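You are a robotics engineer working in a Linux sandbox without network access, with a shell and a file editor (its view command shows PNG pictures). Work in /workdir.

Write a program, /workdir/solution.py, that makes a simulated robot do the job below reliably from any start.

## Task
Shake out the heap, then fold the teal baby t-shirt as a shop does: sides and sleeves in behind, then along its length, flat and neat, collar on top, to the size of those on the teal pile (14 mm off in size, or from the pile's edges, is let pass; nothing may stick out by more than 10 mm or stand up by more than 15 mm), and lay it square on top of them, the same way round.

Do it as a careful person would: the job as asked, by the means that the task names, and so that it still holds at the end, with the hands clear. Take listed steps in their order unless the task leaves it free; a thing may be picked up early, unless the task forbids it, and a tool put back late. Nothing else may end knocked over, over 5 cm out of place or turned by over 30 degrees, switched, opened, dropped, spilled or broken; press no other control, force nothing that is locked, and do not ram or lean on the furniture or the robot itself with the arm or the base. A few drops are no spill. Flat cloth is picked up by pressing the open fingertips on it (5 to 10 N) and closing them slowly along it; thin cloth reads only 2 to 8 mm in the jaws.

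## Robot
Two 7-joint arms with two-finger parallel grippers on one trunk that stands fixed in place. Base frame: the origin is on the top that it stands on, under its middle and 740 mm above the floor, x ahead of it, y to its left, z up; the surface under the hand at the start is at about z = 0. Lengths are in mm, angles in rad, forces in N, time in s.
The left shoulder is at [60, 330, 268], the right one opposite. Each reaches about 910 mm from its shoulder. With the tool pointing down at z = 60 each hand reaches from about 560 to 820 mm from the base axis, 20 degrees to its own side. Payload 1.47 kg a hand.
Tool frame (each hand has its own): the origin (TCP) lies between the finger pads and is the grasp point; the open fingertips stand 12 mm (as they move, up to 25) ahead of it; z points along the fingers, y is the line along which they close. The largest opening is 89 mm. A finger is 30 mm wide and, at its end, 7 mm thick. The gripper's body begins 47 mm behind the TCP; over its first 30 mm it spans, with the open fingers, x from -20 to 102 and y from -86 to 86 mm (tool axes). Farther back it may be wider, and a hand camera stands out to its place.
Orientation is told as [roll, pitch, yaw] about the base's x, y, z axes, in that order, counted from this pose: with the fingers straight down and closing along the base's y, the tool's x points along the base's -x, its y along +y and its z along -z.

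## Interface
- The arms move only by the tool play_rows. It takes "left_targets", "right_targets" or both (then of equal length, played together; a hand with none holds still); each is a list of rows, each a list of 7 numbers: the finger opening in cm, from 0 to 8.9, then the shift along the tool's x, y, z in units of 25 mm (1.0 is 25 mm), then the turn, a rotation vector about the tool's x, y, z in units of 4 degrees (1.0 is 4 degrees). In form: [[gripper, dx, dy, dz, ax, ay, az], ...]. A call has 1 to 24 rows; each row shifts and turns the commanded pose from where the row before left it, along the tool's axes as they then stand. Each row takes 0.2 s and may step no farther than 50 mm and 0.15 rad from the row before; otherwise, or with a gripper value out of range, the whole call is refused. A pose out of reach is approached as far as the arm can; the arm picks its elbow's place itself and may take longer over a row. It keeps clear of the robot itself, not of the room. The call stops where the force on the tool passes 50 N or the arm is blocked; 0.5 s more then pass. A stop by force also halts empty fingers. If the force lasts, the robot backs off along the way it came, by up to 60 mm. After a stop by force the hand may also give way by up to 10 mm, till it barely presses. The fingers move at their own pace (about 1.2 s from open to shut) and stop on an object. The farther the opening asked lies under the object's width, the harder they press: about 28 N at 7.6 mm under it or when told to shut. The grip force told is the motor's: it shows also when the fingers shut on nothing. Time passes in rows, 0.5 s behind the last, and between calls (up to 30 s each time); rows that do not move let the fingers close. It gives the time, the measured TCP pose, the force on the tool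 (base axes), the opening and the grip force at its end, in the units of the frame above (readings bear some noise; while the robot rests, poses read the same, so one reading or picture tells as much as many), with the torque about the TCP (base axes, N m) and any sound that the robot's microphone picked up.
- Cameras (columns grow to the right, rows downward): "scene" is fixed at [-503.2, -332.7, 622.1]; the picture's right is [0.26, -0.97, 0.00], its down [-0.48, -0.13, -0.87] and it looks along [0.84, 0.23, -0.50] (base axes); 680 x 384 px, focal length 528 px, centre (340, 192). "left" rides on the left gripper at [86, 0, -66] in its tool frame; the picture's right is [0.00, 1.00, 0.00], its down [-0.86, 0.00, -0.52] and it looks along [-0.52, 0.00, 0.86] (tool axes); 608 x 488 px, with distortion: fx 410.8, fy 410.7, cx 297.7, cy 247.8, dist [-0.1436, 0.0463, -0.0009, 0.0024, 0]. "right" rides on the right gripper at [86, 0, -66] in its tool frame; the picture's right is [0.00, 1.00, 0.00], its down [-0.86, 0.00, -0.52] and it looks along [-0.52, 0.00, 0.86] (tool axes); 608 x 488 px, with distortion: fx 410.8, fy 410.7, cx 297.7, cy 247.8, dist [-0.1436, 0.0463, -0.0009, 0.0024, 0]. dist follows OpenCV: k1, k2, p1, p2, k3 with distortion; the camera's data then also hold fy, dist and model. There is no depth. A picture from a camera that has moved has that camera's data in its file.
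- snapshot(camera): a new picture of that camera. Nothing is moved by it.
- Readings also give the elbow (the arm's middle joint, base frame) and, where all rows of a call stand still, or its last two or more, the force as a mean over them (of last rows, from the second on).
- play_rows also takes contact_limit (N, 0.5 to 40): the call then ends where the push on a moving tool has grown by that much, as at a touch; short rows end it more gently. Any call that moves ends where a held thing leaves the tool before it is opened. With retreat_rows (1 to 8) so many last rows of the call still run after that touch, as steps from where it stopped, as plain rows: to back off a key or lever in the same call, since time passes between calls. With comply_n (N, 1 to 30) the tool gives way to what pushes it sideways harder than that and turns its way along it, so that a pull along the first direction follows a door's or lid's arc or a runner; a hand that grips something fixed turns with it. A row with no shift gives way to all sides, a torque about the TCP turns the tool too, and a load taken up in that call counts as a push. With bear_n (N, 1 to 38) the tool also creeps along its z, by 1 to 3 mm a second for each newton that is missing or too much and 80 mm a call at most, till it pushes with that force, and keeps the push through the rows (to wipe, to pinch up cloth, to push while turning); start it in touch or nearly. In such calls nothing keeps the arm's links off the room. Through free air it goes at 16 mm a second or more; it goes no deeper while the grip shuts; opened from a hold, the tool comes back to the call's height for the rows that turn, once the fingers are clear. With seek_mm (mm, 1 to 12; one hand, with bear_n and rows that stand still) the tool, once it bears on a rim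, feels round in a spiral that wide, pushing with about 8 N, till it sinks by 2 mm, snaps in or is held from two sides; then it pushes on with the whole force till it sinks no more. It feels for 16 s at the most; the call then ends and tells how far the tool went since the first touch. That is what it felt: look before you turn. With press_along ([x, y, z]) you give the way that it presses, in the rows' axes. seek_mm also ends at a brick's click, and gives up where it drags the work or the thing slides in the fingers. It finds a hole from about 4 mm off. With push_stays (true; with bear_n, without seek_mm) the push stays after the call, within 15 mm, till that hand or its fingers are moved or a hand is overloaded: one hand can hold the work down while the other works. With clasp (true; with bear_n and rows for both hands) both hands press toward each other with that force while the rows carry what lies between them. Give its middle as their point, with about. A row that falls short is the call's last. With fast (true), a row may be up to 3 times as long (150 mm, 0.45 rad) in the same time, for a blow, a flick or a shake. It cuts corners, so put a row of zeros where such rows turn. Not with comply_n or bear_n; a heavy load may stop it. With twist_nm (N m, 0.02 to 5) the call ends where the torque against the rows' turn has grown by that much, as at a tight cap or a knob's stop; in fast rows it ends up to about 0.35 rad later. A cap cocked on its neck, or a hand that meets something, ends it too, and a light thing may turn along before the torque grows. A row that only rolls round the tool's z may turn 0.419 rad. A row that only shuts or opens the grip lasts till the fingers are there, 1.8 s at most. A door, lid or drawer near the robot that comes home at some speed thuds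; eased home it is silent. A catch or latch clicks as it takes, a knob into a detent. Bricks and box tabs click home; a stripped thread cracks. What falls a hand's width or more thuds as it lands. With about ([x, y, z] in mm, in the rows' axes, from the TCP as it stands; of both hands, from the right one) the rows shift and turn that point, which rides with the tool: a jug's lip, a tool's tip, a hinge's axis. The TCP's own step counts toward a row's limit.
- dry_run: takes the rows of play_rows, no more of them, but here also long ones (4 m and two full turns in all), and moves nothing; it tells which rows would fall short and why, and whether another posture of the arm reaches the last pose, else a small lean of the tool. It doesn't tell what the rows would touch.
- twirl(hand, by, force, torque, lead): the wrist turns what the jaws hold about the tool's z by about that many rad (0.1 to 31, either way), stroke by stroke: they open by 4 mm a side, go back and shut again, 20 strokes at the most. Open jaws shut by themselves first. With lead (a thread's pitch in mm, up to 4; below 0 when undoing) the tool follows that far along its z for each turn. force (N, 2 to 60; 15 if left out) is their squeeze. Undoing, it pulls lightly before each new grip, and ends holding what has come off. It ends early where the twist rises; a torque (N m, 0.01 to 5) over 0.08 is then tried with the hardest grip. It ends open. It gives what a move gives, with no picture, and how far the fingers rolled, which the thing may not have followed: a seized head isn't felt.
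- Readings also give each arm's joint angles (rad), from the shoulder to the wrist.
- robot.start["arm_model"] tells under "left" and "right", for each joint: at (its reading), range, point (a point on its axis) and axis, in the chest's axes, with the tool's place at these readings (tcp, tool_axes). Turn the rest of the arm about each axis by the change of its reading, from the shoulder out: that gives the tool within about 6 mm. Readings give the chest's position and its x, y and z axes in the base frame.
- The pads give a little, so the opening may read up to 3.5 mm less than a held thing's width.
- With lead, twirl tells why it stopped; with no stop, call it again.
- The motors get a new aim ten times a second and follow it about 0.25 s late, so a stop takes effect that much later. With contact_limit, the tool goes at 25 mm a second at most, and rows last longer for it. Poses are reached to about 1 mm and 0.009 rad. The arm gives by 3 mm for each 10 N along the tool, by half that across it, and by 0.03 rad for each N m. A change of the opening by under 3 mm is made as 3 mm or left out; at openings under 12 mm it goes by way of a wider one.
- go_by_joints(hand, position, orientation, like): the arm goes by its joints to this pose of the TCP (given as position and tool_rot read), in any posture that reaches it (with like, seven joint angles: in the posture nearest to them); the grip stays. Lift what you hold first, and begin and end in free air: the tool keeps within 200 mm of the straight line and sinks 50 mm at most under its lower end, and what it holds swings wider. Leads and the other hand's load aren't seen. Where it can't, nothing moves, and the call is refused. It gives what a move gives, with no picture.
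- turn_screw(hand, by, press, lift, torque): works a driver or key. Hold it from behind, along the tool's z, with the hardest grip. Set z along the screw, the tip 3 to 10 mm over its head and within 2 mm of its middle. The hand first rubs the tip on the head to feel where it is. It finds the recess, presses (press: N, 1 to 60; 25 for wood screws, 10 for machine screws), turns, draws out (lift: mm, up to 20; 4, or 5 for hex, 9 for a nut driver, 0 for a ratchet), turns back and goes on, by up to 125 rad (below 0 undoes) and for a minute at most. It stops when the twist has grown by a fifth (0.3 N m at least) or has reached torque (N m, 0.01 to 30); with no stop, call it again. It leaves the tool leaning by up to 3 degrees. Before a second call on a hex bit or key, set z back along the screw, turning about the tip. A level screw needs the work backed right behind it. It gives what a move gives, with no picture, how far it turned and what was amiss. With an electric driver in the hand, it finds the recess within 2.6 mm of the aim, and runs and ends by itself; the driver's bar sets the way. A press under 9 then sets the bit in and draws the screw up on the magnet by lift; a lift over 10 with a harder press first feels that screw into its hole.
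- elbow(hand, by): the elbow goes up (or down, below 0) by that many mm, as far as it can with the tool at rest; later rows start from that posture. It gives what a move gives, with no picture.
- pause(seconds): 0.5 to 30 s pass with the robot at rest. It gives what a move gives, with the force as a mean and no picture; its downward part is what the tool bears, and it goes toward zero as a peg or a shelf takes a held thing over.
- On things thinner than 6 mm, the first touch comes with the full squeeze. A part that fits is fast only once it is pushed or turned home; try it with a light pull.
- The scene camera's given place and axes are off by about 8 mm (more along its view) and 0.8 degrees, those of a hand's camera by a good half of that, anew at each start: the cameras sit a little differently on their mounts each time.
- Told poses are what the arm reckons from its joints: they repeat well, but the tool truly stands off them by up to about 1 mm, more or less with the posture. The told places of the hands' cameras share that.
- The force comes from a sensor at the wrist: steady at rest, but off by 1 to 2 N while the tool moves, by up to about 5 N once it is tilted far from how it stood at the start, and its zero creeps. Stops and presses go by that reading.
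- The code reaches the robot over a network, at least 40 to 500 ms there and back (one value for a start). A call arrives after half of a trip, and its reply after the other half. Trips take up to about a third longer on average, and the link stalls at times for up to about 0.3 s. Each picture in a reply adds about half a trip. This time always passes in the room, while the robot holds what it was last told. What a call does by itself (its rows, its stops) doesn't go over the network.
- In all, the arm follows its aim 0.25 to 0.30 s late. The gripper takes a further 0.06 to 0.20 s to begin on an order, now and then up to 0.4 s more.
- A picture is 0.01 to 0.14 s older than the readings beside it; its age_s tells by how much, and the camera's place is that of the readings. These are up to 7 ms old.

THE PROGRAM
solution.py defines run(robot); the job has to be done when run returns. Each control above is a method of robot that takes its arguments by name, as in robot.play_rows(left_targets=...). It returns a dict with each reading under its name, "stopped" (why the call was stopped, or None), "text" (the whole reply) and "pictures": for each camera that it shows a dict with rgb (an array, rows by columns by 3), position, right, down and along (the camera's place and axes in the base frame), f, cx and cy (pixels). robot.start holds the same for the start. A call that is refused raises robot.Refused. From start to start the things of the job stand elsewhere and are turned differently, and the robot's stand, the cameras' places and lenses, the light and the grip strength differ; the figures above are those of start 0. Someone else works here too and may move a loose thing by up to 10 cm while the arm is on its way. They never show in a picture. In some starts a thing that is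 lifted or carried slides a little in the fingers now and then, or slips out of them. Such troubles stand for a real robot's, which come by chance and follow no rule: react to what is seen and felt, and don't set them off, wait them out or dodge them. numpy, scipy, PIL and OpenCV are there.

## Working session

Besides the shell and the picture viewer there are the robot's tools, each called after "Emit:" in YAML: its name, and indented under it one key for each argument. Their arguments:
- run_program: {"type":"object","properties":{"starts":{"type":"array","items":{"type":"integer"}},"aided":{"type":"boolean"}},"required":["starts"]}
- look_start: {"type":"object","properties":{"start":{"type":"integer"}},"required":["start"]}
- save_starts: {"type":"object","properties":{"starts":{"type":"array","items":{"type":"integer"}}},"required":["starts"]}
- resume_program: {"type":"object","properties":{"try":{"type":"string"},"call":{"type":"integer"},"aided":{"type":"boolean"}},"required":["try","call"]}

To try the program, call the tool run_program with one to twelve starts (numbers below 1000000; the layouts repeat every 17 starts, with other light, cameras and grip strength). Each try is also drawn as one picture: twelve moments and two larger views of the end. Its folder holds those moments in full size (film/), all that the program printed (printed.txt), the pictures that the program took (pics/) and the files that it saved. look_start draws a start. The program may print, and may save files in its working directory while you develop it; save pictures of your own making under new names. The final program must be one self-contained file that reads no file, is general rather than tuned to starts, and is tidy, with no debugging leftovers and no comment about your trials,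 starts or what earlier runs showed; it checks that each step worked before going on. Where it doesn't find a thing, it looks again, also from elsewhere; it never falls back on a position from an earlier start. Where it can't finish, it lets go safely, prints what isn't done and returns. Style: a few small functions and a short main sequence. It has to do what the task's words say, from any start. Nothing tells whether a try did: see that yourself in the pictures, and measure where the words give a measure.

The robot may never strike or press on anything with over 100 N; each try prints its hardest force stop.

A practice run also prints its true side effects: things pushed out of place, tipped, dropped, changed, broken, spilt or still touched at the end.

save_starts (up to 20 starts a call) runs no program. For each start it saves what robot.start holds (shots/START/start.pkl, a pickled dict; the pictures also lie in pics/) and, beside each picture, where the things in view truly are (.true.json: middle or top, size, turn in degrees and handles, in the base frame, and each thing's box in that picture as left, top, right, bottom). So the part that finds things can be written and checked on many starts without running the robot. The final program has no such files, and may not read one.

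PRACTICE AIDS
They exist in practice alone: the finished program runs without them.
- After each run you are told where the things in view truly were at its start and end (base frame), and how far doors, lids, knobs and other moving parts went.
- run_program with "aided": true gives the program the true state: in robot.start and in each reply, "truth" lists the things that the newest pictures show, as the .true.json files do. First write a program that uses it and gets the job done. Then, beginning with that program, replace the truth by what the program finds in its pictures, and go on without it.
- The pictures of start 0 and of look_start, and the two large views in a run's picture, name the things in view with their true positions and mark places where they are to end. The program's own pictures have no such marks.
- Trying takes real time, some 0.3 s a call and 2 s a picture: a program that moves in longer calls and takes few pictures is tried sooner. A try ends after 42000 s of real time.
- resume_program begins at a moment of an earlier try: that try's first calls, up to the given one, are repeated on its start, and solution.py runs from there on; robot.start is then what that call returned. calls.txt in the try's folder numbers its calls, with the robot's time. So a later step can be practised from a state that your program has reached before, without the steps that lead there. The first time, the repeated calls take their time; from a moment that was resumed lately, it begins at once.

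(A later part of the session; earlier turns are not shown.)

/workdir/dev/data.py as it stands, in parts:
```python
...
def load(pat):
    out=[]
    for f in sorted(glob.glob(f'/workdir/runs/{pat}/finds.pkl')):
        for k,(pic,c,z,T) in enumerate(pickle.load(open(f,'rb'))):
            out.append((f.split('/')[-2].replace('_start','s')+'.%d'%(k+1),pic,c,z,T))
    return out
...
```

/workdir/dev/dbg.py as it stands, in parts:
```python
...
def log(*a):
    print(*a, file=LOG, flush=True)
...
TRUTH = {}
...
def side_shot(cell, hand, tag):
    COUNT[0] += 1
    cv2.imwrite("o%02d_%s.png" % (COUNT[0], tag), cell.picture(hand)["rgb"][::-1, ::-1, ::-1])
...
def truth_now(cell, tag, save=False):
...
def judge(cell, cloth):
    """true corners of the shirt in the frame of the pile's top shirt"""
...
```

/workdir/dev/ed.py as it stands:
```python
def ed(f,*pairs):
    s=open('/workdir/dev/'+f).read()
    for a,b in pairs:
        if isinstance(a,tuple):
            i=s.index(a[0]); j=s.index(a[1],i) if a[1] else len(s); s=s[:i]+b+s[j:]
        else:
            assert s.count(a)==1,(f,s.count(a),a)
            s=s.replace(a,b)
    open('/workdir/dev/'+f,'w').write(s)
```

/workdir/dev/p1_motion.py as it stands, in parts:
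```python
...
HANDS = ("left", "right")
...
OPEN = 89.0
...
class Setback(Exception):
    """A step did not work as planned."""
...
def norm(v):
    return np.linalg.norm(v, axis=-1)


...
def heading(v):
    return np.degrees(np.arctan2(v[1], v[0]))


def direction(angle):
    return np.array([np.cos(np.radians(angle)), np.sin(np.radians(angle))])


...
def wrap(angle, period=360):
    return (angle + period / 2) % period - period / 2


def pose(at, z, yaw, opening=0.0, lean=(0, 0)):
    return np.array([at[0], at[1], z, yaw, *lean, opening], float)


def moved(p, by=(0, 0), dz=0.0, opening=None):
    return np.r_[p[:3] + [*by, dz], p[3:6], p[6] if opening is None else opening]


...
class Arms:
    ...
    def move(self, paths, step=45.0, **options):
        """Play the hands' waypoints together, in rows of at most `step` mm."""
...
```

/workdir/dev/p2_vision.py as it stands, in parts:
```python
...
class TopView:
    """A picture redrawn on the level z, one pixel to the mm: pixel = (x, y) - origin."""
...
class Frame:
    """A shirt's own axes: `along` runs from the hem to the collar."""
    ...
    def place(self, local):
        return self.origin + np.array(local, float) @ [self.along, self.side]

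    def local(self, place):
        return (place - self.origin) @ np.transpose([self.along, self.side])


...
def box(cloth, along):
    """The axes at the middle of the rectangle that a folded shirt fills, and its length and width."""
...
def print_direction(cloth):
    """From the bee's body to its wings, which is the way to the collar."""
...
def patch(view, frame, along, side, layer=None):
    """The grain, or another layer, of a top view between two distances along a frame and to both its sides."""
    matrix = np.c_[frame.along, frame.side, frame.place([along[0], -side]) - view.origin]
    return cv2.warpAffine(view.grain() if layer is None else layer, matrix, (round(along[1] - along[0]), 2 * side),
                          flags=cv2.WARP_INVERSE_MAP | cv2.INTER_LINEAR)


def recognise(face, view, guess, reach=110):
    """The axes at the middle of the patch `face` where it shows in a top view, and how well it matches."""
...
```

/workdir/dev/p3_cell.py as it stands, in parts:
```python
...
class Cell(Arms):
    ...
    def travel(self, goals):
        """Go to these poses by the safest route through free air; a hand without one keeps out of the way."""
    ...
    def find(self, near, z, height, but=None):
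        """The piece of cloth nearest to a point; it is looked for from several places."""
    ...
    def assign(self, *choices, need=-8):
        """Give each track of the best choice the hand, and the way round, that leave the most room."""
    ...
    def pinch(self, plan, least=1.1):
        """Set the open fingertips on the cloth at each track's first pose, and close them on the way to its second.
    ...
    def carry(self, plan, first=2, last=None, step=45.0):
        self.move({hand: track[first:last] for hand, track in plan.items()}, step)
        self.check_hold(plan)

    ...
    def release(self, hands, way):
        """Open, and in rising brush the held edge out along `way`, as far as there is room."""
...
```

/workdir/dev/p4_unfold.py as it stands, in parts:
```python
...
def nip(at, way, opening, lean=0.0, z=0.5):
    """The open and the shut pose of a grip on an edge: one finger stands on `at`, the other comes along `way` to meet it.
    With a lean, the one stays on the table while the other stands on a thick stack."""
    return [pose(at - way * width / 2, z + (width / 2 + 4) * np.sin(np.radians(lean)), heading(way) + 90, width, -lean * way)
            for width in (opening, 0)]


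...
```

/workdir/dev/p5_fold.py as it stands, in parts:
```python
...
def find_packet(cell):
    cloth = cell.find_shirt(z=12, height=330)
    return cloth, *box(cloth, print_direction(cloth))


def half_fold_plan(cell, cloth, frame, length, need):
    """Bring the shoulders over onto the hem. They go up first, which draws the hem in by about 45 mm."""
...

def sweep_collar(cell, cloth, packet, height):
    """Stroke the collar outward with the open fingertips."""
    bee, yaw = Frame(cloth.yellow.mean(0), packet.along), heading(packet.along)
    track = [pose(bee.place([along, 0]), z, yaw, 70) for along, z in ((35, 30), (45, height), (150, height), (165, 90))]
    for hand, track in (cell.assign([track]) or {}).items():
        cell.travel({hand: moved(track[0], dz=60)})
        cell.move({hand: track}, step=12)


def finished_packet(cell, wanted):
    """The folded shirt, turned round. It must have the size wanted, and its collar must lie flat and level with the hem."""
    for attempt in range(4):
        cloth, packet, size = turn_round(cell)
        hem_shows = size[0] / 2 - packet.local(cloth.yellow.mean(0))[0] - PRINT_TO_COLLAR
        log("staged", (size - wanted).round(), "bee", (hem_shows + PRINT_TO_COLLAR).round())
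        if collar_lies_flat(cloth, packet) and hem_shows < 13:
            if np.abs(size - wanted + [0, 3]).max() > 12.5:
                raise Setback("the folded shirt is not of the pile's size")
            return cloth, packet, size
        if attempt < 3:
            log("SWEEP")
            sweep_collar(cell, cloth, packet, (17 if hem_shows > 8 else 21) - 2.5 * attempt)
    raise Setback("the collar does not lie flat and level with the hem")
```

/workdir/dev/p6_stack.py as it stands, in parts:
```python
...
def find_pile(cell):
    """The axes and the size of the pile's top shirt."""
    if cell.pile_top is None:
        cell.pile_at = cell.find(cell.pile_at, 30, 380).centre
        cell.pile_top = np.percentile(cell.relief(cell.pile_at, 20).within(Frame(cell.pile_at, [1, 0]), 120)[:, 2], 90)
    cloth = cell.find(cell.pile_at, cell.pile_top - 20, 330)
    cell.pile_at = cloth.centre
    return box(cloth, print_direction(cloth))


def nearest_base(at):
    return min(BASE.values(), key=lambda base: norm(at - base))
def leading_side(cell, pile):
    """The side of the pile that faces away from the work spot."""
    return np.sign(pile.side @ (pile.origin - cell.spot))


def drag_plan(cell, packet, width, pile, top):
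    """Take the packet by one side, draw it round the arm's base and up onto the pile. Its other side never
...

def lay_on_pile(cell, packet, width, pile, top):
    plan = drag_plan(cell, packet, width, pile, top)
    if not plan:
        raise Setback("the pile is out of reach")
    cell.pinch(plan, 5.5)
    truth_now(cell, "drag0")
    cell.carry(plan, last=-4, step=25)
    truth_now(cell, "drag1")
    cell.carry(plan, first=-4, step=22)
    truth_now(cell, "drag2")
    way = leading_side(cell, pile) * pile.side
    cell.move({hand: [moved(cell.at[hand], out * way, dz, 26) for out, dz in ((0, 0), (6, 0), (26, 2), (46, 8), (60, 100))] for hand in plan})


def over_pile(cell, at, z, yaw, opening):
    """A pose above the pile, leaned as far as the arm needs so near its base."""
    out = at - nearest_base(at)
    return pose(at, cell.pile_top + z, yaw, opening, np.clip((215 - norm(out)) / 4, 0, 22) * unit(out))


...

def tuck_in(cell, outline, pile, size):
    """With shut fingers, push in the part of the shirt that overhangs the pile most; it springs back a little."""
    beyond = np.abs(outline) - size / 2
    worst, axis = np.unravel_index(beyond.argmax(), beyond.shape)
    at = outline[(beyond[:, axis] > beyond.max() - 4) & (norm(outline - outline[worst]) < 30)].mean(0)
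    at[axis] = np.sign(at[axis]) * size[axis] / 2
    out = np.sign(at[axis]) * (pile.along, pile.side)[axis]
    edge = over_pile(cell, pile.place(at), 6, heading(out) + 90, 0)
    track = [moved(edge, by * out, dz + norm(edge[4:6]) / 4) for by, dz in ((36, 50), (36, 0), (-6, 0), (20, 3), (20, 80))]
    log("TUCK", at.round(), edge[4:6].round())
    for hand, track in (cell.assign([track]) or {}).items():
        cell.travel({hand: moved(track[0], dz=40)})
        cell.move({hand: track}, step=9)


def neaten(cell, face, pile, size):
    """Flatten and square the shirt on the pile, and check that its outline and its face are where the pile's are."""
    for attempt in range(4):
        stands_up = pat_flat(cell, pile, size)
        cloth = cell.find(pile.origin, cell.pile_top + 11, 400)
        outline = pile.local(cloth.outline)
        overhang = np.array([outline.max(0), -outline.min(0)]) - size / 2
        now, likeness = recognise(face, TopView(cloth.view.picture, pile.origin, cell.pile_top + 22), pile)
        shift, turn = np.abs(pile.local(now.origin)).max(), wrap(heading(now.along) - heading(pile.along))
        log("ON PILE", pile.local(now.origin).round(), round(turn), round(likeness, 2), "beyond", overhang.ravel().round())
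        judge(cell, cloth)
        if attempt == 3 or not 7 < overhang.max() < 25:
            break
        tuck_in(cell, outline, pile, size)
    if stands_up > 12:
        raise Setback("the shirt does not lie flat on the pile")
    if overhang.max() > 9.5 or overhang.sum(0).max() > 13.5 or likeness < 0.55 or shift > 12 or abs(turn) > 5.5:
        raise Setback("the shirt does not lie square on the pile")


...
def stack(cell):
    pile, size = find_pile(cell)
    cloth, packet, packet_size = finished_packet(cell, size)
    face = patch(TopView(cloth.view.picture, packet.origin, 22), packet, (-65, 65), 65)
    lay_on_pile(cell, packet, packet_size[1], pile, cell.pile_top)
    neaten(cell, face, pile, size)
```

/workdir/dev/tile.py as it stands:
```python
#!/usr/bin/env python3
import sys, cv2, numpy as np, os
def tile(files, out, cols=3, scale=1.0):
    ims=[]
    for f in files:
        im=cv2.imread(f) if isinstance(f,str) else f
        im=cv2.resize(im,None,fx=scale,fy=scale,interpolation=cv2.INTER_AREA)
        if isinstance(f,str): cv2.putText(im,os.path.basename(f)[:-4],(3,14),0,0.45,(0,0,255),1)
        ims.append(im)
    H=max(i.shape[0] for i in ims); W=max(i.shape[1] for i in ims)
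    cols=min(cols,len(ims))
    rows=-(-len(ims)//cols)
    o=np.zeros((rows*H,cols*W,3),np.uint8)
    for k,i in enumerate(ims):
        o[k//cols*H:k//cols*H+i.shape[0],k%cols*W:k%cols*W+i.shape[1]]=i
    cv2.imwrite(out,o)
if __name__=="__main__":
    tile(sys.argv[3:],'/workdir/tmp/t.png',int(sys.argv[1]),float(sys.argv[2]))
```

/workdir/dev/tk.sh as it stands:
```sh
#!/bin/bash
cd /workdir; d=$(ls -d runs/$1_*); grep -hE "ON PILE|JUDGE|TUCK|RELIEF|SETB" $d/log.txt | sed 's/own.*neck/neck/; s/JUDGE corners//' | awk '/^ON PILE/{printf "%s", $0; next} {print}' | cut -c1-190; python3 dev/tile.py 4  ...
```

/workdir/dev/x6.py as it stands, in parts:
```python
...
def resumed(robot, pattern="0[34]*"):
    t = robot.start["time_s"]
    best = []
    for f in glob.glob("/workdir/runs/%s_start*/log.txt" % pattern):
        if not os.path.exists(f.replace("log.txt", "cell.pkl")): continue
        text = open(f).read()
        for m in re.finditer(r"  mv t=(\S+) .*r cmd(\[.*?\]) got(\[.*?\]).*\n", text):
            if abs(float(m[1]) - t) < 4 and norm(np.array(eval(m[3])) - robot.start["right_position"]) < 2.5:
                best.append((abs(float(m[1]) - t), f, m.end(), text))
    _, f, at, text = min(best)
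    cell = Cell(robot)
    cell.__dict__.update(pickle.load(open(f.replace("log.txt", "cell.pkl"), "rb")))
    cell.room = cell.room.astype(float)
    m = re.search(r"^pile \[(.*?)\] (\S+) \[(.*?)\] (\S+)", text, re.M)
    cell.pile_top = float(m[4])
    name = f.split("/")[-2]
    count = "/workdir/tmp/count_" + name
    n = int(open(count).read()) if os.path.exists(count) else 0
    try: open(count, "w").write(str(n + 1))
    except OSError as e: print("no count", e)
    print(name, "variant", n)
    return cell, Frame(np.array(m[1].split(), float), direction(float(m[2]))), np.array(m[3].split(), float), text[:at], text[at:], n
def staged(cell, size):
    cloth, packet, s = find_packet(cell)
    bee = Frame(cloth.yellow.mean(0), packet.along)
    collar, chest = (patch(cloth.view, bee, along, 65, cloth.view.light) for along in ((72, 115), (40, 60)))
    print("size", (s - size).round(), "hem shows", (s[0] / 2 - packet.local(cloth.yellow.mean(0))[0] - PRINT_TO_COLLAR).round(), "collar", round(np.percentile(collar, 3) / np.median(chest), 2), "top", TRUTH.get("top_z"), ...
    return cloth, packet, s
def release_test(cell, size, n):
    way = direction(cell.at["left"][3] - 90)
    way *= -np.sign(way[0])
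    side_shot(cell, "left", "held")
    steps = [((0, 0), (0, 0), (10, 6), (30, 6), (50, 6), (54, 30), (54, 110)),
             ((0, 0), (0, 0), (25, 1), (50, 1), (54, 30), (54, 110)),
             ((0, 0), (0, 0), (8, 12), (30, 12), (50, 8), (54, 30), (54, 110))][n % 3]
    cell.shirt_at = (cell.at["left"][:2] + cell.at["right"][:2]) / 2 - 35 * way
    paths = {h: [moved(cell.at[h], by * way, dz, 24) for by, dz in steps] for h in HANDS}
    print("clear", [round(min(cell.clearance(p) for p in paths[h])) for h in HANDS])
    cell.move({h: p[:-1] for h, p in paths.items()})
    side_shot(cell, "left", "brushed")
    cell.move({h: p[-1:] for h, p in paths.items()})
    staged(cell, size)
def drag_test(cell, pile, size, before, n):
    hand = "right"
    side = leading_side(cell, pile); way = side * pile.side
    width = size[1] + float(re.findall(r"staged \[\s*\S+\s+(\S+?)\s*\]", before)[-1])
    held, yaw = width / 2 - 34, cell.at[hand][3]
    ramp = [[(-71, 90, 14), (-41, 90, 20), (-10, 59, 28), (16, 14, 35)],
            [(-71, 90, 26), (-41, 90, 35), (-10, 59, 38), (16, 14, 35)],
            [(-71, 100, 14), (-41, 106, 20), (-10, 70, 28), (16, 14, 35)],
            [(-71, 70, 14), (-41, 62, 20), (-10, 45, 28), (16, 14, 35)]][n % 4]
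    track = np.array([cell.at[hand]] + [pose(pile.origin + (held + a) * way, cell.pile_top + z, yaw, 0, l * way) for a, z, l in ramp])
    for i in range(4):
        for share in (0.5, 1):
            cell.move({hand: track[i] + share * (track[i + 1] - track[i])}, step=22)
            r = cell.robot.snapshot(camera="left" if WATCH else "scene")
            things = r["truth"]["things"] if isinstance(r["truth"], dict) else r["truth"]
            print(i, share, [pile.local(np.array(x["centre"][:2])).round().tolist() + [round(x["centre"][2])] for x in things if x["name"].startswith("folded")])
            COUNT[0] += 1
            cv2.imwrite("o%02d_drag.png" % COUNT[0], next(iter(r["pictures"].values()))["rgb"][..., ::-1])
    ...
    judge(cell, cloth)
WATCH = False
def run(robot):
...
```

```bash
cd /workdir; for d in runs/036_start* runs/037_start* runs/042_start*; do if grep -q SWEEP $d/log.txt; then echo -n "${d#runs/}: "; grep -E "^(staged|collar|SWEEP|ROUND|DONE|packet)" $d/log.txt | cut -c1-60 | tr '\n' ';' | sed 's/ROUND SETBACK Setback//g'; echo; fi; done
```

```text
036_start313: packet [182. -10.] 177 [163. 159.];packet [234. -18.] -4 [165. 161.];staged [-13.  -2.] bee 135.0;collar 0.61;SWEEP;packet [298. -13.] -36 [163. 164.];packet [241. -19.] 9 [164. 164.];staged [-14.   2.] bee 132.0;collar 0.79;collar 0.79;ROUND SETBACK the folded shirt is not of the pile's size;packet [207.   1.] 173 [166. 152.];packet [238. -17.] -1 [169. 152.];staged [ -9. -11.] bee 138.0;collar 0.79;collar 0.79;DONE;
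036_start318: packet [202.  -5.] 177 [162. 153.];packet [236. -17.] -6 [167. 154.];staged [-10.  -9.] bee 136.0;collar 0.66;SWEEP;packet [295. -20.] -11 [163. 155.];staged [-14.  -8.] bee 126.0;collar 0.72;collar 0.72;ROUND SETBACK the folded shirt is not of the pile's size;ROUND SETBACK the shirt would not spread out flat;
036_start319: packet [190.  -2.] 174 [165. 159.];packet [237. -20.] -5 [168. 161.];staged [-14.  -5.] bee 134.0;collar 0.58;SWEEP;packet [297. -17.] -30 [171. 162.];packet [241. -19.] 9 [172. 161.];staged [-10.  -5.] bee 133.0;collar 0.76;collar 0.76;DONE;
037_start324: packet [187.  -2.] 175 [171. 160.];packet [241. -14.] 3 [176. 162.];staged [-3. -2.] bee 150.0;collar 0.65;SWEEP;packet [329. -10.] -3 [174. 162.];staged [-5. -2.] bee 145.0;collar 0.64;SWEEP;packet [329. -10.] -4 [174. 163.];staged [-4. -0.] bee 145.0;collar 0.72;DONE;
037_start332: packet [213.   2.] -179 [174. 152.];packet [243. -30.] -2 [175. 158.];staged [-3. -5.] bee 149.0;collar 0.77;ROUND SETBACK stopped in row 16 (right hand): the force on t;packet [194.  26.] 167 [176. 158.];packet [244. -20.] -3 [179. 158.];staged [ 1. -5.] bee 157.0;collar 0.77;SWEEP;packet [337. -27.] -8 [177. 159.];staged [-1. -5.] bee 154.0;collar 0.74;SWEEP;packet [337. -26.] -8 [178. 158.];staged [-0. -5.] bee 154.0;collar 0.73;ROUND SETBACK the collar does not lie flat and level with th;
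037_start335: packet [187. -12.] 169 [178. 163.];packet [244. -18.] 0 [179. 164.];staged [2. 0.] bee 157.0;collar 0.78;SWEEP;packet [269. -16.] -12 [172. 168.];staged [-6.  4.] bee 146.0;collar 0.78;DONE;
037_start336: packet [214.   1.] -175 [173. 159.];packet [245. -20.] 3 [176. 162.];staged [-5. -4.] bee 151.0;collar 0.81;ROUND SETBACK the shirt does not lie square on the pile;packet [186.  30.] 178 [169. 157.];packet [242. -17.] -5 [169. 159.];staged [-12.  -6.] bee 138.0;collar 0.64;SWEEP;packet [272. -25.] 6 [166. 160.];staged [-15.  -5.] bee 130.0;collar 0.77;ROUND SETBACK the folded shirt is not of the pile's size;
042_start341: packet [192.  -5.] -180 [174. 142.];packet [244. -27.] 2 [177. 148.];staged [ -2. -14.] bee 153.0;collar 0.79;SWEEP;packet [332. -20.] 14 [176. 149.];staged [ -2. -13.] bee 150.0;collar 0.8;('the shirt does not lie flat on the pi;
042_start343: packet [188.  -0.] 174 [168. 146.];packet [237. -22.] -6 [173. 151.];staged [ -7. -13.] bee 137.0;collar 0.59;SWEEP;packet [241. -22.] -7 [170. 152.];staged [ -9. -11.] bee 133.0;collar 0.74;('the shirt does not lie square on the ;
042_start349: packet [193. -12.] 175 [169. 147.];packet [244. -18.] -2 [172. 147.];staged [ -7. -16.] bee 146.0;collar 0.67;SWEEP;packet [328. -22.] -21 [170. 149.];packet [247. -20.] 8 [171. 149.];staged [ -7. -15.] bee 145.0;collar 0.76;DONE;
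042_start353: packet [218.   1.] 178 [164. 143.];packet [245. -18.] 2 [165. 149.];staged [-17. -17.] bee 130.0;collar 0.56;SWEEP;packet [331. -14.] -4 [173. 150.];staged [ -8. -16.] bee 133.0;collar 0.62;SWEEP;packet [331. -14.] -4 [174. 150.];staged [ -8. -16.] bee 135.0;collar 0.64;SWEEP;packet [330. -14.] -4 [174. 150.];staged [ -8. -16.] bee 134.0;collar 0.64;('the collar does not lie flat and leve;packet [192.   7.] 178 [174. 149.];packet [245. -14.] 4 [178. 153.];staged [ -5. -13.] bee 151.0;collar 0.67;SWEEP;packet [338.  -6.] 17 [173. 153.];staged [ -9. -13.] bee 143.0;collar 0.66;SWEEP;packet [338.  -6.] 17 [174. 153.];staged [ -8. -13.] bee 145.0;collar 0.65;SWEEP;packet [338.  -6.] 17 [174. 153.];staged [ -8. -13.] bee 145.0;collar 0.65;('the collar does not lie flat and leve;
042_start354: packet [187.  -0.] 178 [170. 153.];packet [238. -15.] -1 [171. 157.];staged [-7. -6.] bee 144.0;collar 0.61;SWEEP;packet [281. -10.] -29 [167. 160.];packet [245. -19.] 8 [169. 160.];staged [-8. -3.] bee 139.0;collar 0.73;DONE;
042_start356: packet [194.  19.] 175 [174. 152.];packet [247. -15.] -1 [177. 155.];staged [-1. -9.] bee 150.0;collar 0.63;SWEEP;packet [288. -13.] -8 [173. 156.];staged [-5. -8.] bee 144.0;collar 0.77;DONE;
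```

```bash
cd /workdir; export PYTHONPATH=/workdir/dev; python3 - <<'EOF'
from ed import ed
ed('p4_unfold.py',
("""    With a lean, the one stays on the table while the other stands on a thick stack.\"\"\"
    return [pose(at - way * width / 2, z + (width / 2 + 4) * np.sin(np.radians(lean)), heading(way) + 90, width, -lean * way)""",
"""    With a lean, the moving finger (or, below 0, the standing one) is the lower one and stays at z.\"\"\"
    return [pose(at - way * width / 2, z + (width / 2 + 4) * np.sin(np.radians(abs(lean))), heading(way) + 90, width, -lean * way)"""))
ed('p5_fold.py',
(("def sweep_collar","def finished_packet"),'''def smooth_collar(cell, cloth, packet, side, push):
    """Pin the chest down with one finger while the other opens over the collar and strokes it outward.
    Pushing on a little shifts the top layer toward the hem's edge."""
    wide, shut = nip(Frame(cloth.yellow.mean(0), packet.along).place([46, side]), -packet.along, OPEN, -10, 5)
    for hand, track in (cell.assign([[shut, moved(wide, push * packet.along)]]) or {}).items():
        cell.travel({hand: moved(track[0], dz=100)})
        cell.move({hand: track[0]}, step=12)
        cell.move({hand: track[1]}, step=5)
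        cell.move({hand: moved(track[1], dz=90)})


'''),
("""            sweep_collar(cell, cloth, packet, (17 if hem_shows > 8 else 21) - 2.5 * attempt)
""","""            smooth_collar(cell, cloth, packet, (0, 40, -40)[attempt], np.clip(hem_shows - 4, 0, 14))
"""))
ed('p6_stack.py',
('''    """The axes and the size of the pile's top shirt."""''','''    """The pile's top shirt, its axes and its size."""'''),
("    return box(cloth, print_direction(cloth))\n\n\ndef nearest_base","    return cloth, *box(cloth, print_direction(cloth))\n\n\ndef nearest_base"),
(("def lay_on_pile","def over_pile"),'''def pile_shift(cell, hand, before, pile, way):
    """How far the pile's top shirt has been dragged along since a picture, judged by its uncovered half."""
    half = Frame(pile.origin + 36 * way, pile.along)
    face = patch(TopView(before, half.origin, cell.pile_top - 2), half, (-70, 70), 20)
    now, likeness = recognise(face, TopView(cell.picture(hand), half.origin, cell.pile_top - 2), half, 40)
    log("PILE SHIFT", half.local(now.origin).round(), round(wrap(heading(now.along) - heading(pile.along))), round(likeness, 2))
    shift = (now.origin - half.origin) @ way
    return shift if shift > 4 and likeness > 0.6 else 0


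def lay_on_pile(cell, packet, width, top_shirt, pile, size):
    plan = drag_plan(cell, packet, width, pile, cell.pile_top)
    if not plan:
        raise Setback("the pile is out of reach")
    (hand, track), = plan.items()
    way = leading_side(cell, pile) * pile.side
    cell.pinch(plan, 5.5)
    truth_now(cell, "drag0")
    cell.carry(plan, last=-4, step=25)
    truth_now(cell, "drag1")
    cell.carry(plan, first=-4, last=-2, step=22)
    shift = pile_shift(cell, hand, top_shirt.view.picture, pile, way)
    cell.carry({hand: [moved(p, shift * way) for p in track]}, first=-2, step=22)
    truth_now(cell, "drag2")
    cell.move({hand: [moved(cell.at[hand], out * way, dz, 26) for out, dz in ((0, 0), (6, 0), (26, 2), (46, 8), (60, 100))]})
    if shift:
        push_edge(cell, pile.origin + (size[1] / 2 + 1) * way, way, -14, shift + 30)


'''),
(("    edge = over_pile(cell, pile.place(at), 6","def neaten"),'''    log("TUCK", at.round())
    push_edge(cell, pile.place(at) - 6 * out, out, 6, 42)


'''),
("def tuck_in(",'''def push_edge(cell, goal, out, z, run):
    """Push from outside with shut fingers, at a height over the pile's top, until they stand at the goal."""
    edge = over_pile(cell, goal, z, heading(out) + 90, 0)
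    track = [moved(edge, by * out, dz + norm(edge[4:6]) / 4) for by, dz in ((run, 55 - z), (run, 0), (0, 0), (26, 3), (26, 85 - z))]
    for hand, track in (cell.assign([track]) or {}).items():
        cell.travel({hand: moved(track[0], dz=40)})
        cell.move({hand: track}, step=9)


def tuck_in('''),
("With shut fingers, push in the part","Push in the part"),
("    pile, size = find_pile(cell)\n    cloth, packet","    top_shirt, pile, size = find_pile(cell)\n    cloth, packet"),
("lay_on_pile(cell, packet, packet_size[1], pile, cell.pile_top)","lay_on_pile(cell, packet, packet_size[1], top_shirt, pile, size)"))
ed('p7_main.py',("    pile, size = find_pile(cell)","    _, pile, size = find_pile(cell)"))
s=open('dev/x6.py').read()
i=s.index('def release_test'); j=s.index('WATCH = False')
s=s[:i]+'''def release_test(cell, size, n):
    way = direction(cell.at["left"][3] - 90)
    way *= -np.sign(way[0])
    cell.shirt_at = (cell.at["left"][:2] + cell.at["right"][:2]) / 2 - 35 * way
    cell.release(HANDS, 26 * way)
    try: finished_packet(cell, size)
    except Setback as e: print(e)
    staged(cell, size)
def drag_test(cell, pile, size, before, n):
    hand = "right"
    F = pickle.load(open("/workdir/runs/%s/finds.pkl" % NAME[0], "rb"))
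    picture = [f[0] for f in F if norm(f[1] - pile.origin) < 30 and f[2] == cell.pile_top - 20][0]
    side = leading_side(cell, pile); way = side * pile.side
    width = size[1] + float(re.findall(r"staged \\[\\s*\\S+\\s+(\\S+?)\\s*\\]", before)[-1])
    held, yaw = width / 2 - 34, cell.at[hand][3]
    ramp = [(-71, 90, 14), (-41, 90, 20), (-10, 59, 28), (16, 14, 35)]
    track = [pose(pile.origin + (held + a) * way, cell.pile_top + z, yaw, 0, l * way) for a, z, l in ramp]
    cell.move({hand: track[:2]}, step=22)
    shift = pile_shift(cell, hand, picture, pile, way)
    side_shot(cell, "right", "mid")
    cell.move({hand: [moved(p, shift * way) for p in track[2:]]}, step=22)
    cell.move({hand: [moved(cell.at[hand], out * way, dz, 26) for out, dz in ((0, 0), (6, 0), (26, 2), (46, 8), (60, 100))]})
    judge(cell, cell.find(pile.origin, cell.pile_top + 11, 400))
    if shift:
        push_edge(cell, pile.origin + (size[1] / 2 + 1) * way, way, -14, shift + 30)
    cloth = cell.find(pile.origin, cell.pile_top + 11, 400)
    outline = pile.local(cloth.outline)
    print(shift, "beyond", (np.array([outline.max(0), -outline.min(0)]) - size / 2).ravel().round(), TRUTH.get("top_z"))
    judge(cell, cloth)
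NAME = []
'''+s[j:]
s=s.replace('    count = "/workdir/tmp/count_"','    NAME.append(name)\n    count = "/workdir/tmp/count_"')
open('dev/x6.py','w').write(s)
EOF
dev/build.sh x6.py
```

```text
Traceback (most recent call last):
  File "/workdir/dev/names.py", line 3, in <module>
    src=open('/workdir/solution.py').read(); code=compile(src,'solution.py','exec'); G={}; exec(code,G)
                                                                                           ~~~~^^^^^^^^
  File "solution.py", line 4, in <module>
ModuleNotFoundError: No module named 'cv2'
```

Emit:
resume_program:
  try: "042_start343"
  call: 177
  aided: true

```text
start 343: the program ran to its end; ended at 398 s after 12 calls; force stops 0; side effects: none; picture: runs/050_start343/film.png
truly, at the start (base frame, mm): teal baby t-shirt middle [133.0, -106.0, 32.0], its own corners (two of the hem, then the upper outer ends) [[86.0, -142.0, 2.0], [119.0, -129.0, 2.0], [216.0, -157.0, 5.0], [98.0, -33.0, 6.0]], the middle of its top edge [217.0, -61.0, 8.0], 23% lying open; purple washcloth middle [469.0, -359.0, 28.0], its own corners [[479.0, -351.0, 11.0], [563.0, -323.0, 19.0], [568.0, -302.0, 27.0], [359.0, -298.0, 27.0]], 25% lying open; small wicker basket middle [463.0, -350.0, 35.0], turned -90.0 degrees; folded baby t-shirt middle [178.0, -530.0, 30.0], turned -107.0 degrees; folded baby t-shirt middle [186.0, -537.0, 10.0], turned -109.0 degrees; box leaflet middle [537.0, 180.0, 133.0], turned -90.0 degrees; filler leaflet middle [537.0, -670.0, 133.0], turned -90.0 degrees
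truly, at the end (base frame, mm): teal baby t-shirt middle [167.0, -553.0, 52.0], its own corners (two of the hem, then the upper outer ends) [[259.0, -540.0, 52.0], [234.0, -605.0, 50.0], [146.0, -615.0, 50.0], [178.0, -543.0, 52.0]], the middle of its top edge [239.0, -580.0, 47.0], 28% lying open; folded baby t-shirt middle [165.0, -556.0, 30.0], turned -111.0 degrees; folded baby t-shirt middle [186.0, -537.0, 10.0], turned -109.0 degrees
042_start343 variant 4
28.650331562558453 beyond [-2. -5. -2. 25.] 72.0
```

Emit:
resume_program:
  try: "042_start350"
  call: 134
  aided: true

```text
start 350: the program ran to its end; ended at 404 s after 38 calls; force stops 0; side effects: none; picture: runs/051_start350/film.png
truly, at the start (base frame, mm): teal baby t-shirt middle [133.0, -106.0, 32.0], its own corners (two of the hem, then the upper outer ends) [[86.0, -142.0, 2.0], [119.0, -129.0, 2.0], [216.0, -157.0, 5.0], [98.0, -33.0, 6.0]], the middle of its top edge [217.0, -61.0, 8.0], 23% lying open; purple washcloth middle [469.0, -359.0, 28.0], its own corners [[479.0, -351.0, 11.0], [563.0, -323.0, 19.0], [568.0, -302.0, 27.0], [359.0, -298.0, 27.0]], 25% lying open; filler leaflet middle [537.0, -670.0, 133.0], turned -90.0 degrees; small wicker basket middle [463.0, -350.0, 35.0], turned -90.0 degrees; box leaflet middle [537.0, 180.0, 133.0], turned -90.0 degrees; folded baby t-shirt middle [182.0, -533.0, 30.0], turned -94.0 degrees; folded baby t-shirt middle [191.0, -534.0, 10.0], turned -97.0 degrees
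truly, at the end (base frame, mm): teal baby t-shirt middle [235.0, -20.0, 13.0], its own corners (two of the hem, then the upper outer ends) [[314.0, -7.0, 13.0], [308.0, -40.0, 15.0], [241.0, 21.0, 16.0], [229.0, -25.0, 10.0]], the middle of its top edge [312.0, -20.0, 18.0], 26% lying open; folded baby t-shirt middle [182.0, -533.0, 30.0], turned -94.0 degrees; folded baby t-shirt middle [191.0, -534.0, 10.0], turned -97.0 degrees; purple washcloth middle [469.0, -359.0, 28.0], its own corners [[479.0, -351.0, 11.0], [563.0, -323.0, 19.0], [568.0, -302.0, 27.0], [359.0, -298.0, 27.0]], 25% lying open; small wicker basket middle [463.0, -350.0, 35.0], turned -90.0 degrees; box leaflet middle [537.0, 180.0, 133.0], turned -90.0 degrees
042_start350 variant 3
the folded shirt is not of the pile's size
size [ -9. -17.] hem shows -1.0 collar 0.79 top 37.0 [243. -22.]
```

```bash
cd /workdir; grep -vE "truth" runs/050_start343/log.txt | cut -c1-200; grep -vE "truth|swing" runs/051_start350/log.txt | cut -c1-150 | tail -32; python3 dev/tile.py 3 0.9 runs/050_start343/o01* runs/050_start343/o03* runs/051_start350/o0[1-4]*
```

```text
  SLOW , -0.5] right_wrist_torque: [-0.03, 0.04, 0.05] right_gripper_width: 6.1 right_finger_force: 14.6 right_joint angles: [-0.084, -1.018, -1.08, 2.669, -0.559, 1.377, -0.265] right_elbow: [-179.0,
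  mv t=384.5 real=85 r cmd[177, -531, 128, 161, -6, -19, 0] got[174, -540, 151] yaw161 w6.1 F[0, 0, 0] 
   piles [([165, -556, 30], -21), ([186, -537, 10], -19)]
PILE SHIFT [ -6. -29.] -4 0.76
  mv t=387.0 real=123 r cmd[152, -613, 52, 161, -10, -33, 0] got[146, -626, 73] yaw161 w6.1 F[1, 1, 1] 
  mv t=389.6 real=141 r cmd[134, -671, 152, 161, -10, -33, 26] got[130, -684, 174] yaw161 w26.1 F[0, 0, 0] 
  mv t=391.1 real=142 l cmd[260, 460, 328, 180, 0, 0, 88] got[260, 460, 340] yaw-180 w88.4 F[0, 0, 0] r cmd[134, -671, 245, 161, -10, -33, 26] got[130, -684, 267] yaw161 w26.1 F[1, 0, 0] 
  mv swing right [136, -530, 297, 180, -20, 0, 89] dt2.8 J[-1.5, -1.0, -0.1, 2.6, 0.3, 1.6, -1.5] 
  mv t=395.3 real=144 l cmd[260, 460, 328, 180, 0, 0, 89] got[260, 460, 340] yaw180 w88.4 F[0, 0, 0] r cmd[136, -530, 297, 180, -20, 0, 89] got[132, -530, 308] yaw-180 w88.4 F[0, 0, 0] 
find 2 [ 173. -545.] 28964 whole up hem None misfit 43.7
JUDGE corners [[-60, -75], [88, -63], [77, 94], [-83, 66]] own [[82, 49], [82, -21], [3, -62], [7, 17]] neck [78.  4.] top 32.0 pile [165, -556, 30] -21
  assign least -20 {'right': [136.0, -665.0, 93.0, -17.0]}
find 4 [ 173. -545.] 28954 whole up hem None misfit 44.5
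JUDGE corners [[-60, -75], [88, -63], [77, 94], [-83, 66]] own [[82, 49], [82, -21], [3, -62], [7, 17]] neck [78.  4.] top 32.0 pile [165, -556, 30] -21
  mv t=327.0 real=50 l cmd[137, 51, 245, 271, 0, 0, 24] got[138, 53, 270] yaw-89 w24.4 F[0, 0, 0] r cmd[147, -75, 415, 92, 0, 0, 24] got[147, -76, 440
  mv t=335.7 real=55 l cmd[156, 16, 227, 150, -17, 10, 89] got[153, 18, 239] yaw150 w77.3 F[0, 0, 0] r cmd[260, -460, 328, 180, 0, 0, 89] got[260, -46
find 1 [194. -11.] 23129 whole up hem None misfit 73.7
packet [192. -11.] -174 [165. 144.]
  assign least 27 {'right': [192.0, -11.0, 42.0, 96.0]}
  mv t=339.5 real=59 l cmd[156, 16, 415, 150, -17, 10, 89] got[152, 19, 426] yaw150 w88.8 F[0, 0, 0] r cmd[260, -460, 328, 180, 0, 0, 89] got[260, -46
  mv t=348.6 real=64 l cmd[260, 460, 328, 180, 0, 0, 89] got[260, 459, 341] yaw-180 w88.8 F[0, 0, 1] r cmd[192, -11, 92, 96, 0, 0, 89] got[192, -11, 1
  mv t=350.5 real=67 r cmd[192, -11, 42, 96, 0, 0, 89] got[191, -12, 54] yaw96 w88.8 F[0, 0, 0] 
  mv t=353.7 real=90 r cmd[192, -11, -2, 96, 0, 0, 89] got[193, -10, 21] yaw96 w89.2 F[0, 0, 3] stopped in row 11 (right hand): the force on the tool 
  mv t=361.4 real=154 r cmd[242, -19, 8, 280, -1, 0, 89] got[241, -20, 20] yaw-80 w88.8 F[-1, 0, 3] 
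  mv t=362.7 real=163 r cmd[242, -19, 98, 280, -1, 0, 89] got[242, -20, 109] yaw-80 w88.8 F[0, 0, 0] 
  mv t=364.3 real=165 l cmd[260, 460, 415, 180, 0, 0, 89] got[260, 460, 427] yaw-180 w88.8 F[0, 0, 0] r cmd[242, -19, 245, 280, -1, 0, 89] got[243, -1
  mv t=371.5 real=169 l cmd[187, -20, 227, 180, -20, 0, 89] got[183, -20, 238] yaw-180 w88.8 F[0, 0, 0] r cmd[260, -460, 328, 180, 0, 0, 89] got[260, 
find 2 [241. -23.] 23375 whole up hem None misfit 58.8
packet [243. -23.] 3 [169. 145.]
staged [ -9. -17.] bee 138.0
collar 0.68
SWEEP
  assign least 87 {'right': [236.0, -31.0, 6.0, 273.0]}
  mv t=375.3 real=173 l cmd[187, -20, 415, 180, -20, 0, 89] got[183, -20, 426] yaw180 w88.8 F[0, 0, 0] r cmd[260, -460, 328, 180, 0, 0, 89] got[260, -
  mv t=382.6 real=177 l cmd[260, 460, 328, 180, 0, 0, 89] got[260, 460, 340] yaw180 w88.8 F[0, 0, 0] r cmd[236, -31, 106, 273, -10, -1, 0] got[232, -3
  mv t=385.2 real=184 r cmd[236, -31, 6, 273, -10, -1, 0] got[232, -31, 32] yaw-87 w0.0 F[0, -2, 8] 
  mv t=388.1 real=207 r cmd[281, -28, 13, 273, -10, -1, 89] got[278, -28, 28] yaw-87 w89.2 F[-1, 0, 4] 
  mv t=389.4 real=215 r cmd[281, -28, 103, 273, -10, -1, 89] got[278, -29, 116] yaw-87 w88.8 F[0, 0, 0] 
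  mv t=391.1 real=217 l cmd[260, 460, 415, 180, 0, 0, 89] got[260, 460, 427] yaw180 w88.8 F[0, 0, 0] r cmd[281, -28, 245, 273, -10, -1, 89] got[279, -
  mv t=398.6 real=221 l cmd[187, -23, 227, 180, -20, 0, 89] got[183, -23, 239] yaw-180 w88.8 F[0, 0, 0] r cmd[260, -460, 328, 180, 0, 0, 89] got[260, 
find 3 [242. -22.] 23607 whole up hem None misfit 58.6
packet [243. -22.] 3 [169. 145.]
staged [ -9. -17.] bee 138.0
collar 0.78
  mv t=401.9 real=223 l cmd[188, -22, 227, 180, -20, 0, 89] got[184, -23, 238] yaw-180 w88.8 F[0, 0, 0] r cmd[260, -460, 328, 180, 0, 0, 89] got[260, 
find 4 [241. -22.] 23620 whole up hem None misfit 59.7
```

View /workdir/tmp/t.png

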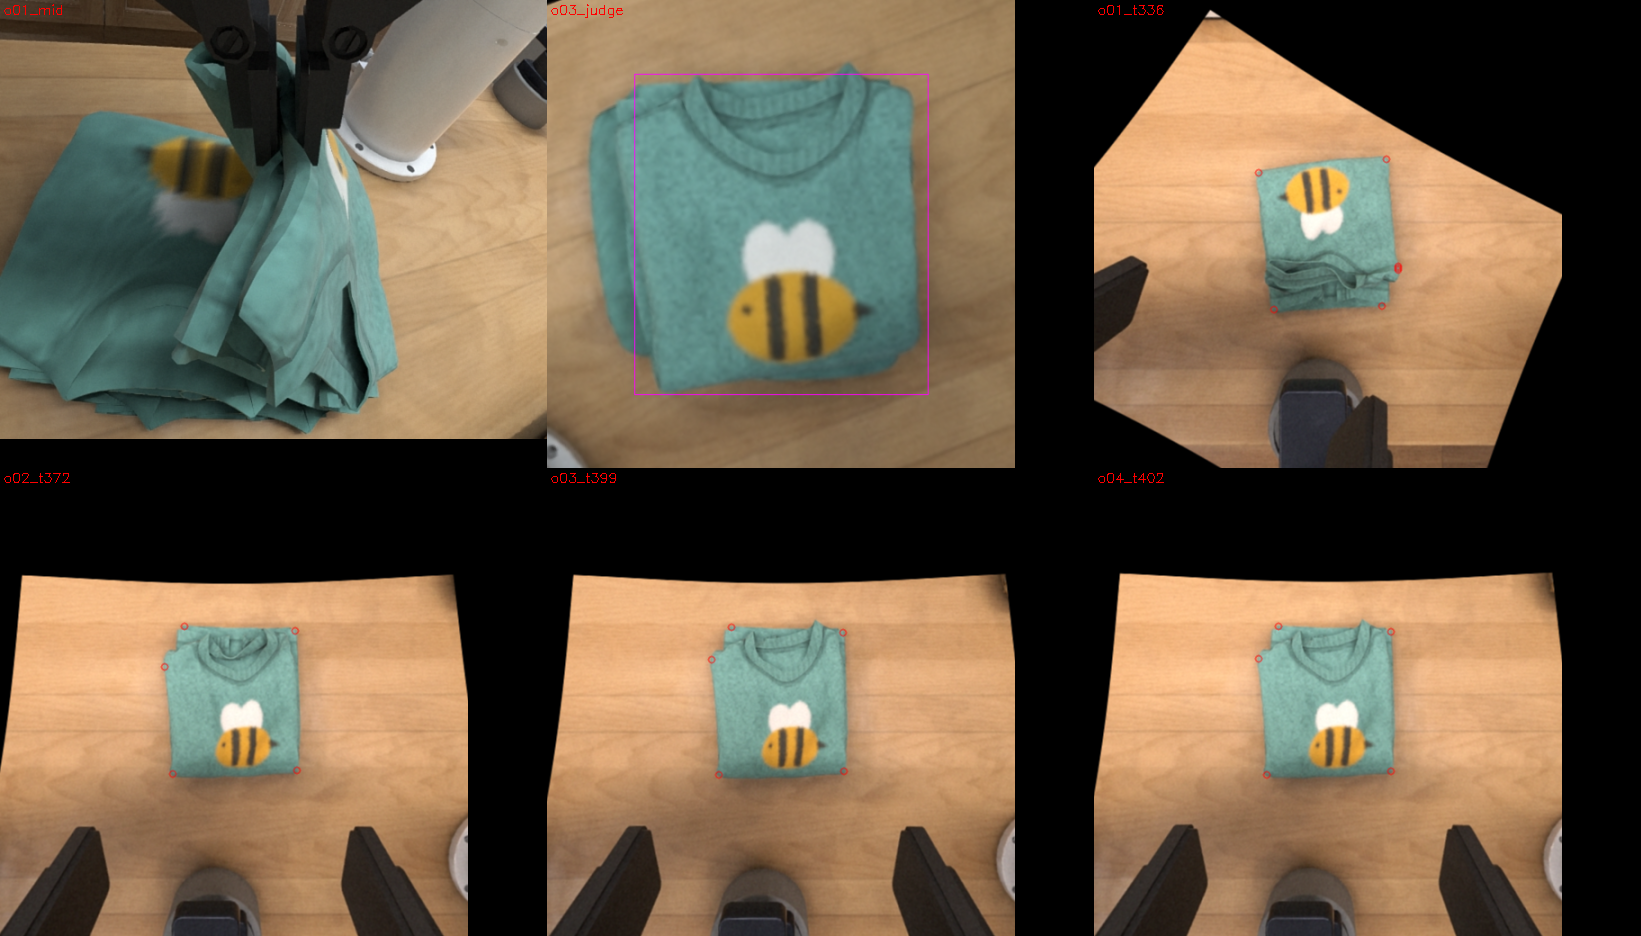

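```bash
cd /workdir; for d in runs/037_start* runs/042_start*; do grep -q "^ON PILE" $d/log.txt && { echo -n "${d#runs/} "; grep -m1 "^pile " $d/log.txt | tr '\n' ' '; grep -B400 -m1 "^ON PILE" $d/log.txt | grep "^staged" | tail -1 | tr '\n' ' '; grep -m1 "^ON PILE" $d/log.txt | tr '\n' ' '; grep -m1 "^JUDGE" $d/log.txt | sed 's/own.*neck/neck/; s/JUDGE corners//'; }; done
```

```text
037_start323 pile [ 244. -574.] -9 [177. 164.] 38.0 staged [-2. -4.] bee 147.0 ON PILE [-2. -6.] 1 0.88 beyond [-7.  3.  2.  3.]  [[-74, -78], [72, -80], [80, 77], [-88, 65]] neck [66.  0.] top 34.0 pile [245, -573, 30] -9
037_start324 pile [ 183. -531.] 26 [179. 163.] 39.5 staged [-4. -0.] bee 145.0 ON PILE [-3. -9.] 2 0.66 beyond [-7.  4.  1.  9.]  [[-87, 91], [-62, -68], [80, -62], [75, 102]] neck [66. -0.] top 34.0 pile [189, -542, 30] 27
037_start326 pile [ 174. -531.] -17 [177. 163.] 39.5 staged [ 1. -8.] bee 151.0 ON PILE [ 1. -5.] -3 0.59 beyond [-2.  4.  0. -2.]  [[-80, -78], [71, -77], [81, 83], [-85, 73]] neck [57.  8.] top 33.0 pile [178, -530, 30] -17
037_start327 pile [ 217. -592.] -21 [178. 164.] 38.0 staged [-7. -7.] bee 136.0 ON PILE [ 0. -4.] 2 0.78 beyond [-1.  9.  1.  3.]  [[-70, -77], [75, -64], [69, 95], [-83, 80]] neck [69.  3.] top 35.0 pile [218, -594, 30] -21
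037_start329 pile [ 203. -480.] -6 [178. 164.] 38.0 staged [-6. -6.] bee 148.0 ON PILE [-1. -7.] -1 0.8 beyond [-5.  3. -2.  4.]  [[-69, -74], [76, -74], [83, 86], [-86, 70]] neck [62. -1.] top 37.0 pile [202, -480, 30] -6
037_start331 pile [ 190. -511.] 25 [177. 163.] 39.5 staged [-9. -5.] bee 139.0 ON PILE [-2. -7.] 3 0.82 beyond [-7.  1. -1.  6.]  [[-84, 74], [-69, -79], [63, -75], [77, 83]] neck [64.  1.] top 40.0 pile [191, -510, 30] 26
037_start335 pile [ 193. -560.] -8 [178. 164.] 38.0 staged [-6.  4.] bee 146.0 ON PILE [-5. -7.] 2 0.84 beyond [-7.  8.  4.  9.]  [[-81, -81], [55, -87], [76, 77], [-88, 74]] neck [52. -8.] top 34.0 pile [193, -559, 30] -8
037_start336 pile [ 125. -528.] -29 [182. 165.] 38.0 staged [-5. -4.] bee 151.0 ON PILE [-0. -9.] -2 0.72 beyond [ 3.  6. -5. 11.]  [[-80, -72], [59, -82], [93, 79], [-79, 72]] neck [59. -0.] top 39.0 pile [126, -529, 30] -30
037_start339 pile [ 231. -583.] 36 [177. 164.] 38.0 staged [-4. -4.] bee 148.0 ON PILE [-1. -9.] 0 0.71 beyond [-5.  2. -1. 14.]  [[-83, 74], [-81, -81], [72, -72], [84, 80]] neck [58. -8.] top 33.0 pile [233, -581, 30] 37
042_start341 pile [ 184. -529.] 26 [177. 163.] 38.0 staged [ -2. -13.] bee 150.0 ON PILE [ 1. -7.] -4 0.91 beyond [ 2. -3. -2. -1.]  [[-83, 70], [-73, -72], [76, -80], [89, 76]] neck [64.  1.] top 33.0 pile [184, -528, 30] 27
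042_start343 pile [ 177. -530.] -17 [180. 164.] 38.0 staged [ -9. -11.] bee 133.0 ON PILE [ 0. -4.] 0 0.84 beyond [-1.  1. -4. 17.]  [[-66, -51], [85, -40], [74, 110], [-85, 89]] neck [76. 25.] top 28.0 pile [168, -551, 30] -20
042_start344 pile [ 216. -594.] -21 [178. 164.] 36.5 staged [-5. -7.] bee 138.0 ON PILE [-2. -9.] -3 0.77 beyond [-4.  6. -0. 11.]  [[-84, -74], [69, -80], [64, 91], [-98, 68]] neck [61. -7.] top 27.0 pile [226, -598, 10] -23
042_start345 pile [ 179. -545.] -28 [178. 164.] 39.5 staged [ -8. -14.] bee 142.0 ON PILE [-1. -2.] 1 0.76 beyond [-3.  5. -2.  1.]  [[-77, -71], [74, -76], [81, 87], [-85, 73]] neck [66. -8.] top 27.0 pile [179, -545, 30] -28
042_start347 pile [ 168. -496.] -19 [180. 165.] 39.5 staged [-6. -6.] bee 150.0 ON PILE [ 5. -6.] -4 0.64 beyond [ 8.  1. -7.  1.]  [[-74, -77], [81, -78], [97, 71], [-77, 75]] neck [68. -6.] top 31.0 pile [167, -495, 30] -19
042_start349 pile [ 221. -595.] 25 [179. 164.] 36.5 staged [ -7. -15.] bee 145.0 ON PILE [ 3. -3.] -5 0.8 beyond [ 1.  4. -4.  2.]  [[-76, 84], [-82, -57], [77, -78], [87, 83]] neck [ 68. -11.] top 29.0 pile [222, -596, 30] 26
042_start351 pile [ 226. -591.] -13 [177. 163.] 39.5 staged [ -8. -11.] bee 140.0 ON PILE [ 4. -6.] -3 0.78 beyond [ 8. 10. -7.  4.]  [[-77, -71], [64, -84], [92, 76], [-70, 72]] neck [71. -7.] top 29.0 pile [227, -591, 30] -12
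042_start354 pile [ 212. -565.] -2 [177. 163.] 44.0 staged [-8. -3.] bee 139.0 ON PILE [ 3. -4.] -2 0.86 beyond [ 3.  3. -7.  8.]  [[-72, -77], [60, -81], [91, 79], [-71, 81]] neck [71. -9.] top 32.0 pile [212, -564, 30] -2
042_start355 pile [ 201. -534.] 1 [178. 163.] 38.0 staged [-4. -8.] bee 151.0 ON PILE [ 6. -3.] -4 0.73 beyond [10.  3. -6.  5.]  [[-78, -69], [80, -74], [98, 75], [-68, 84]] neck [65. -5.] top 27.0 pile [201, -534, 30] 1
042_start356 pile [ 233. -579.] 36 [179. 164.] 36.5 staged [-5. -8.] bee 144.0 ON PILE [-3. -6.] -3 0.87 beyond [ 1.  2. -2.  9.]  [[-81, 75], [-81, -68], [79, -67], [88, 82]] neck [59. -2.] top 29.0 pile [233, -581, 30] 37
```

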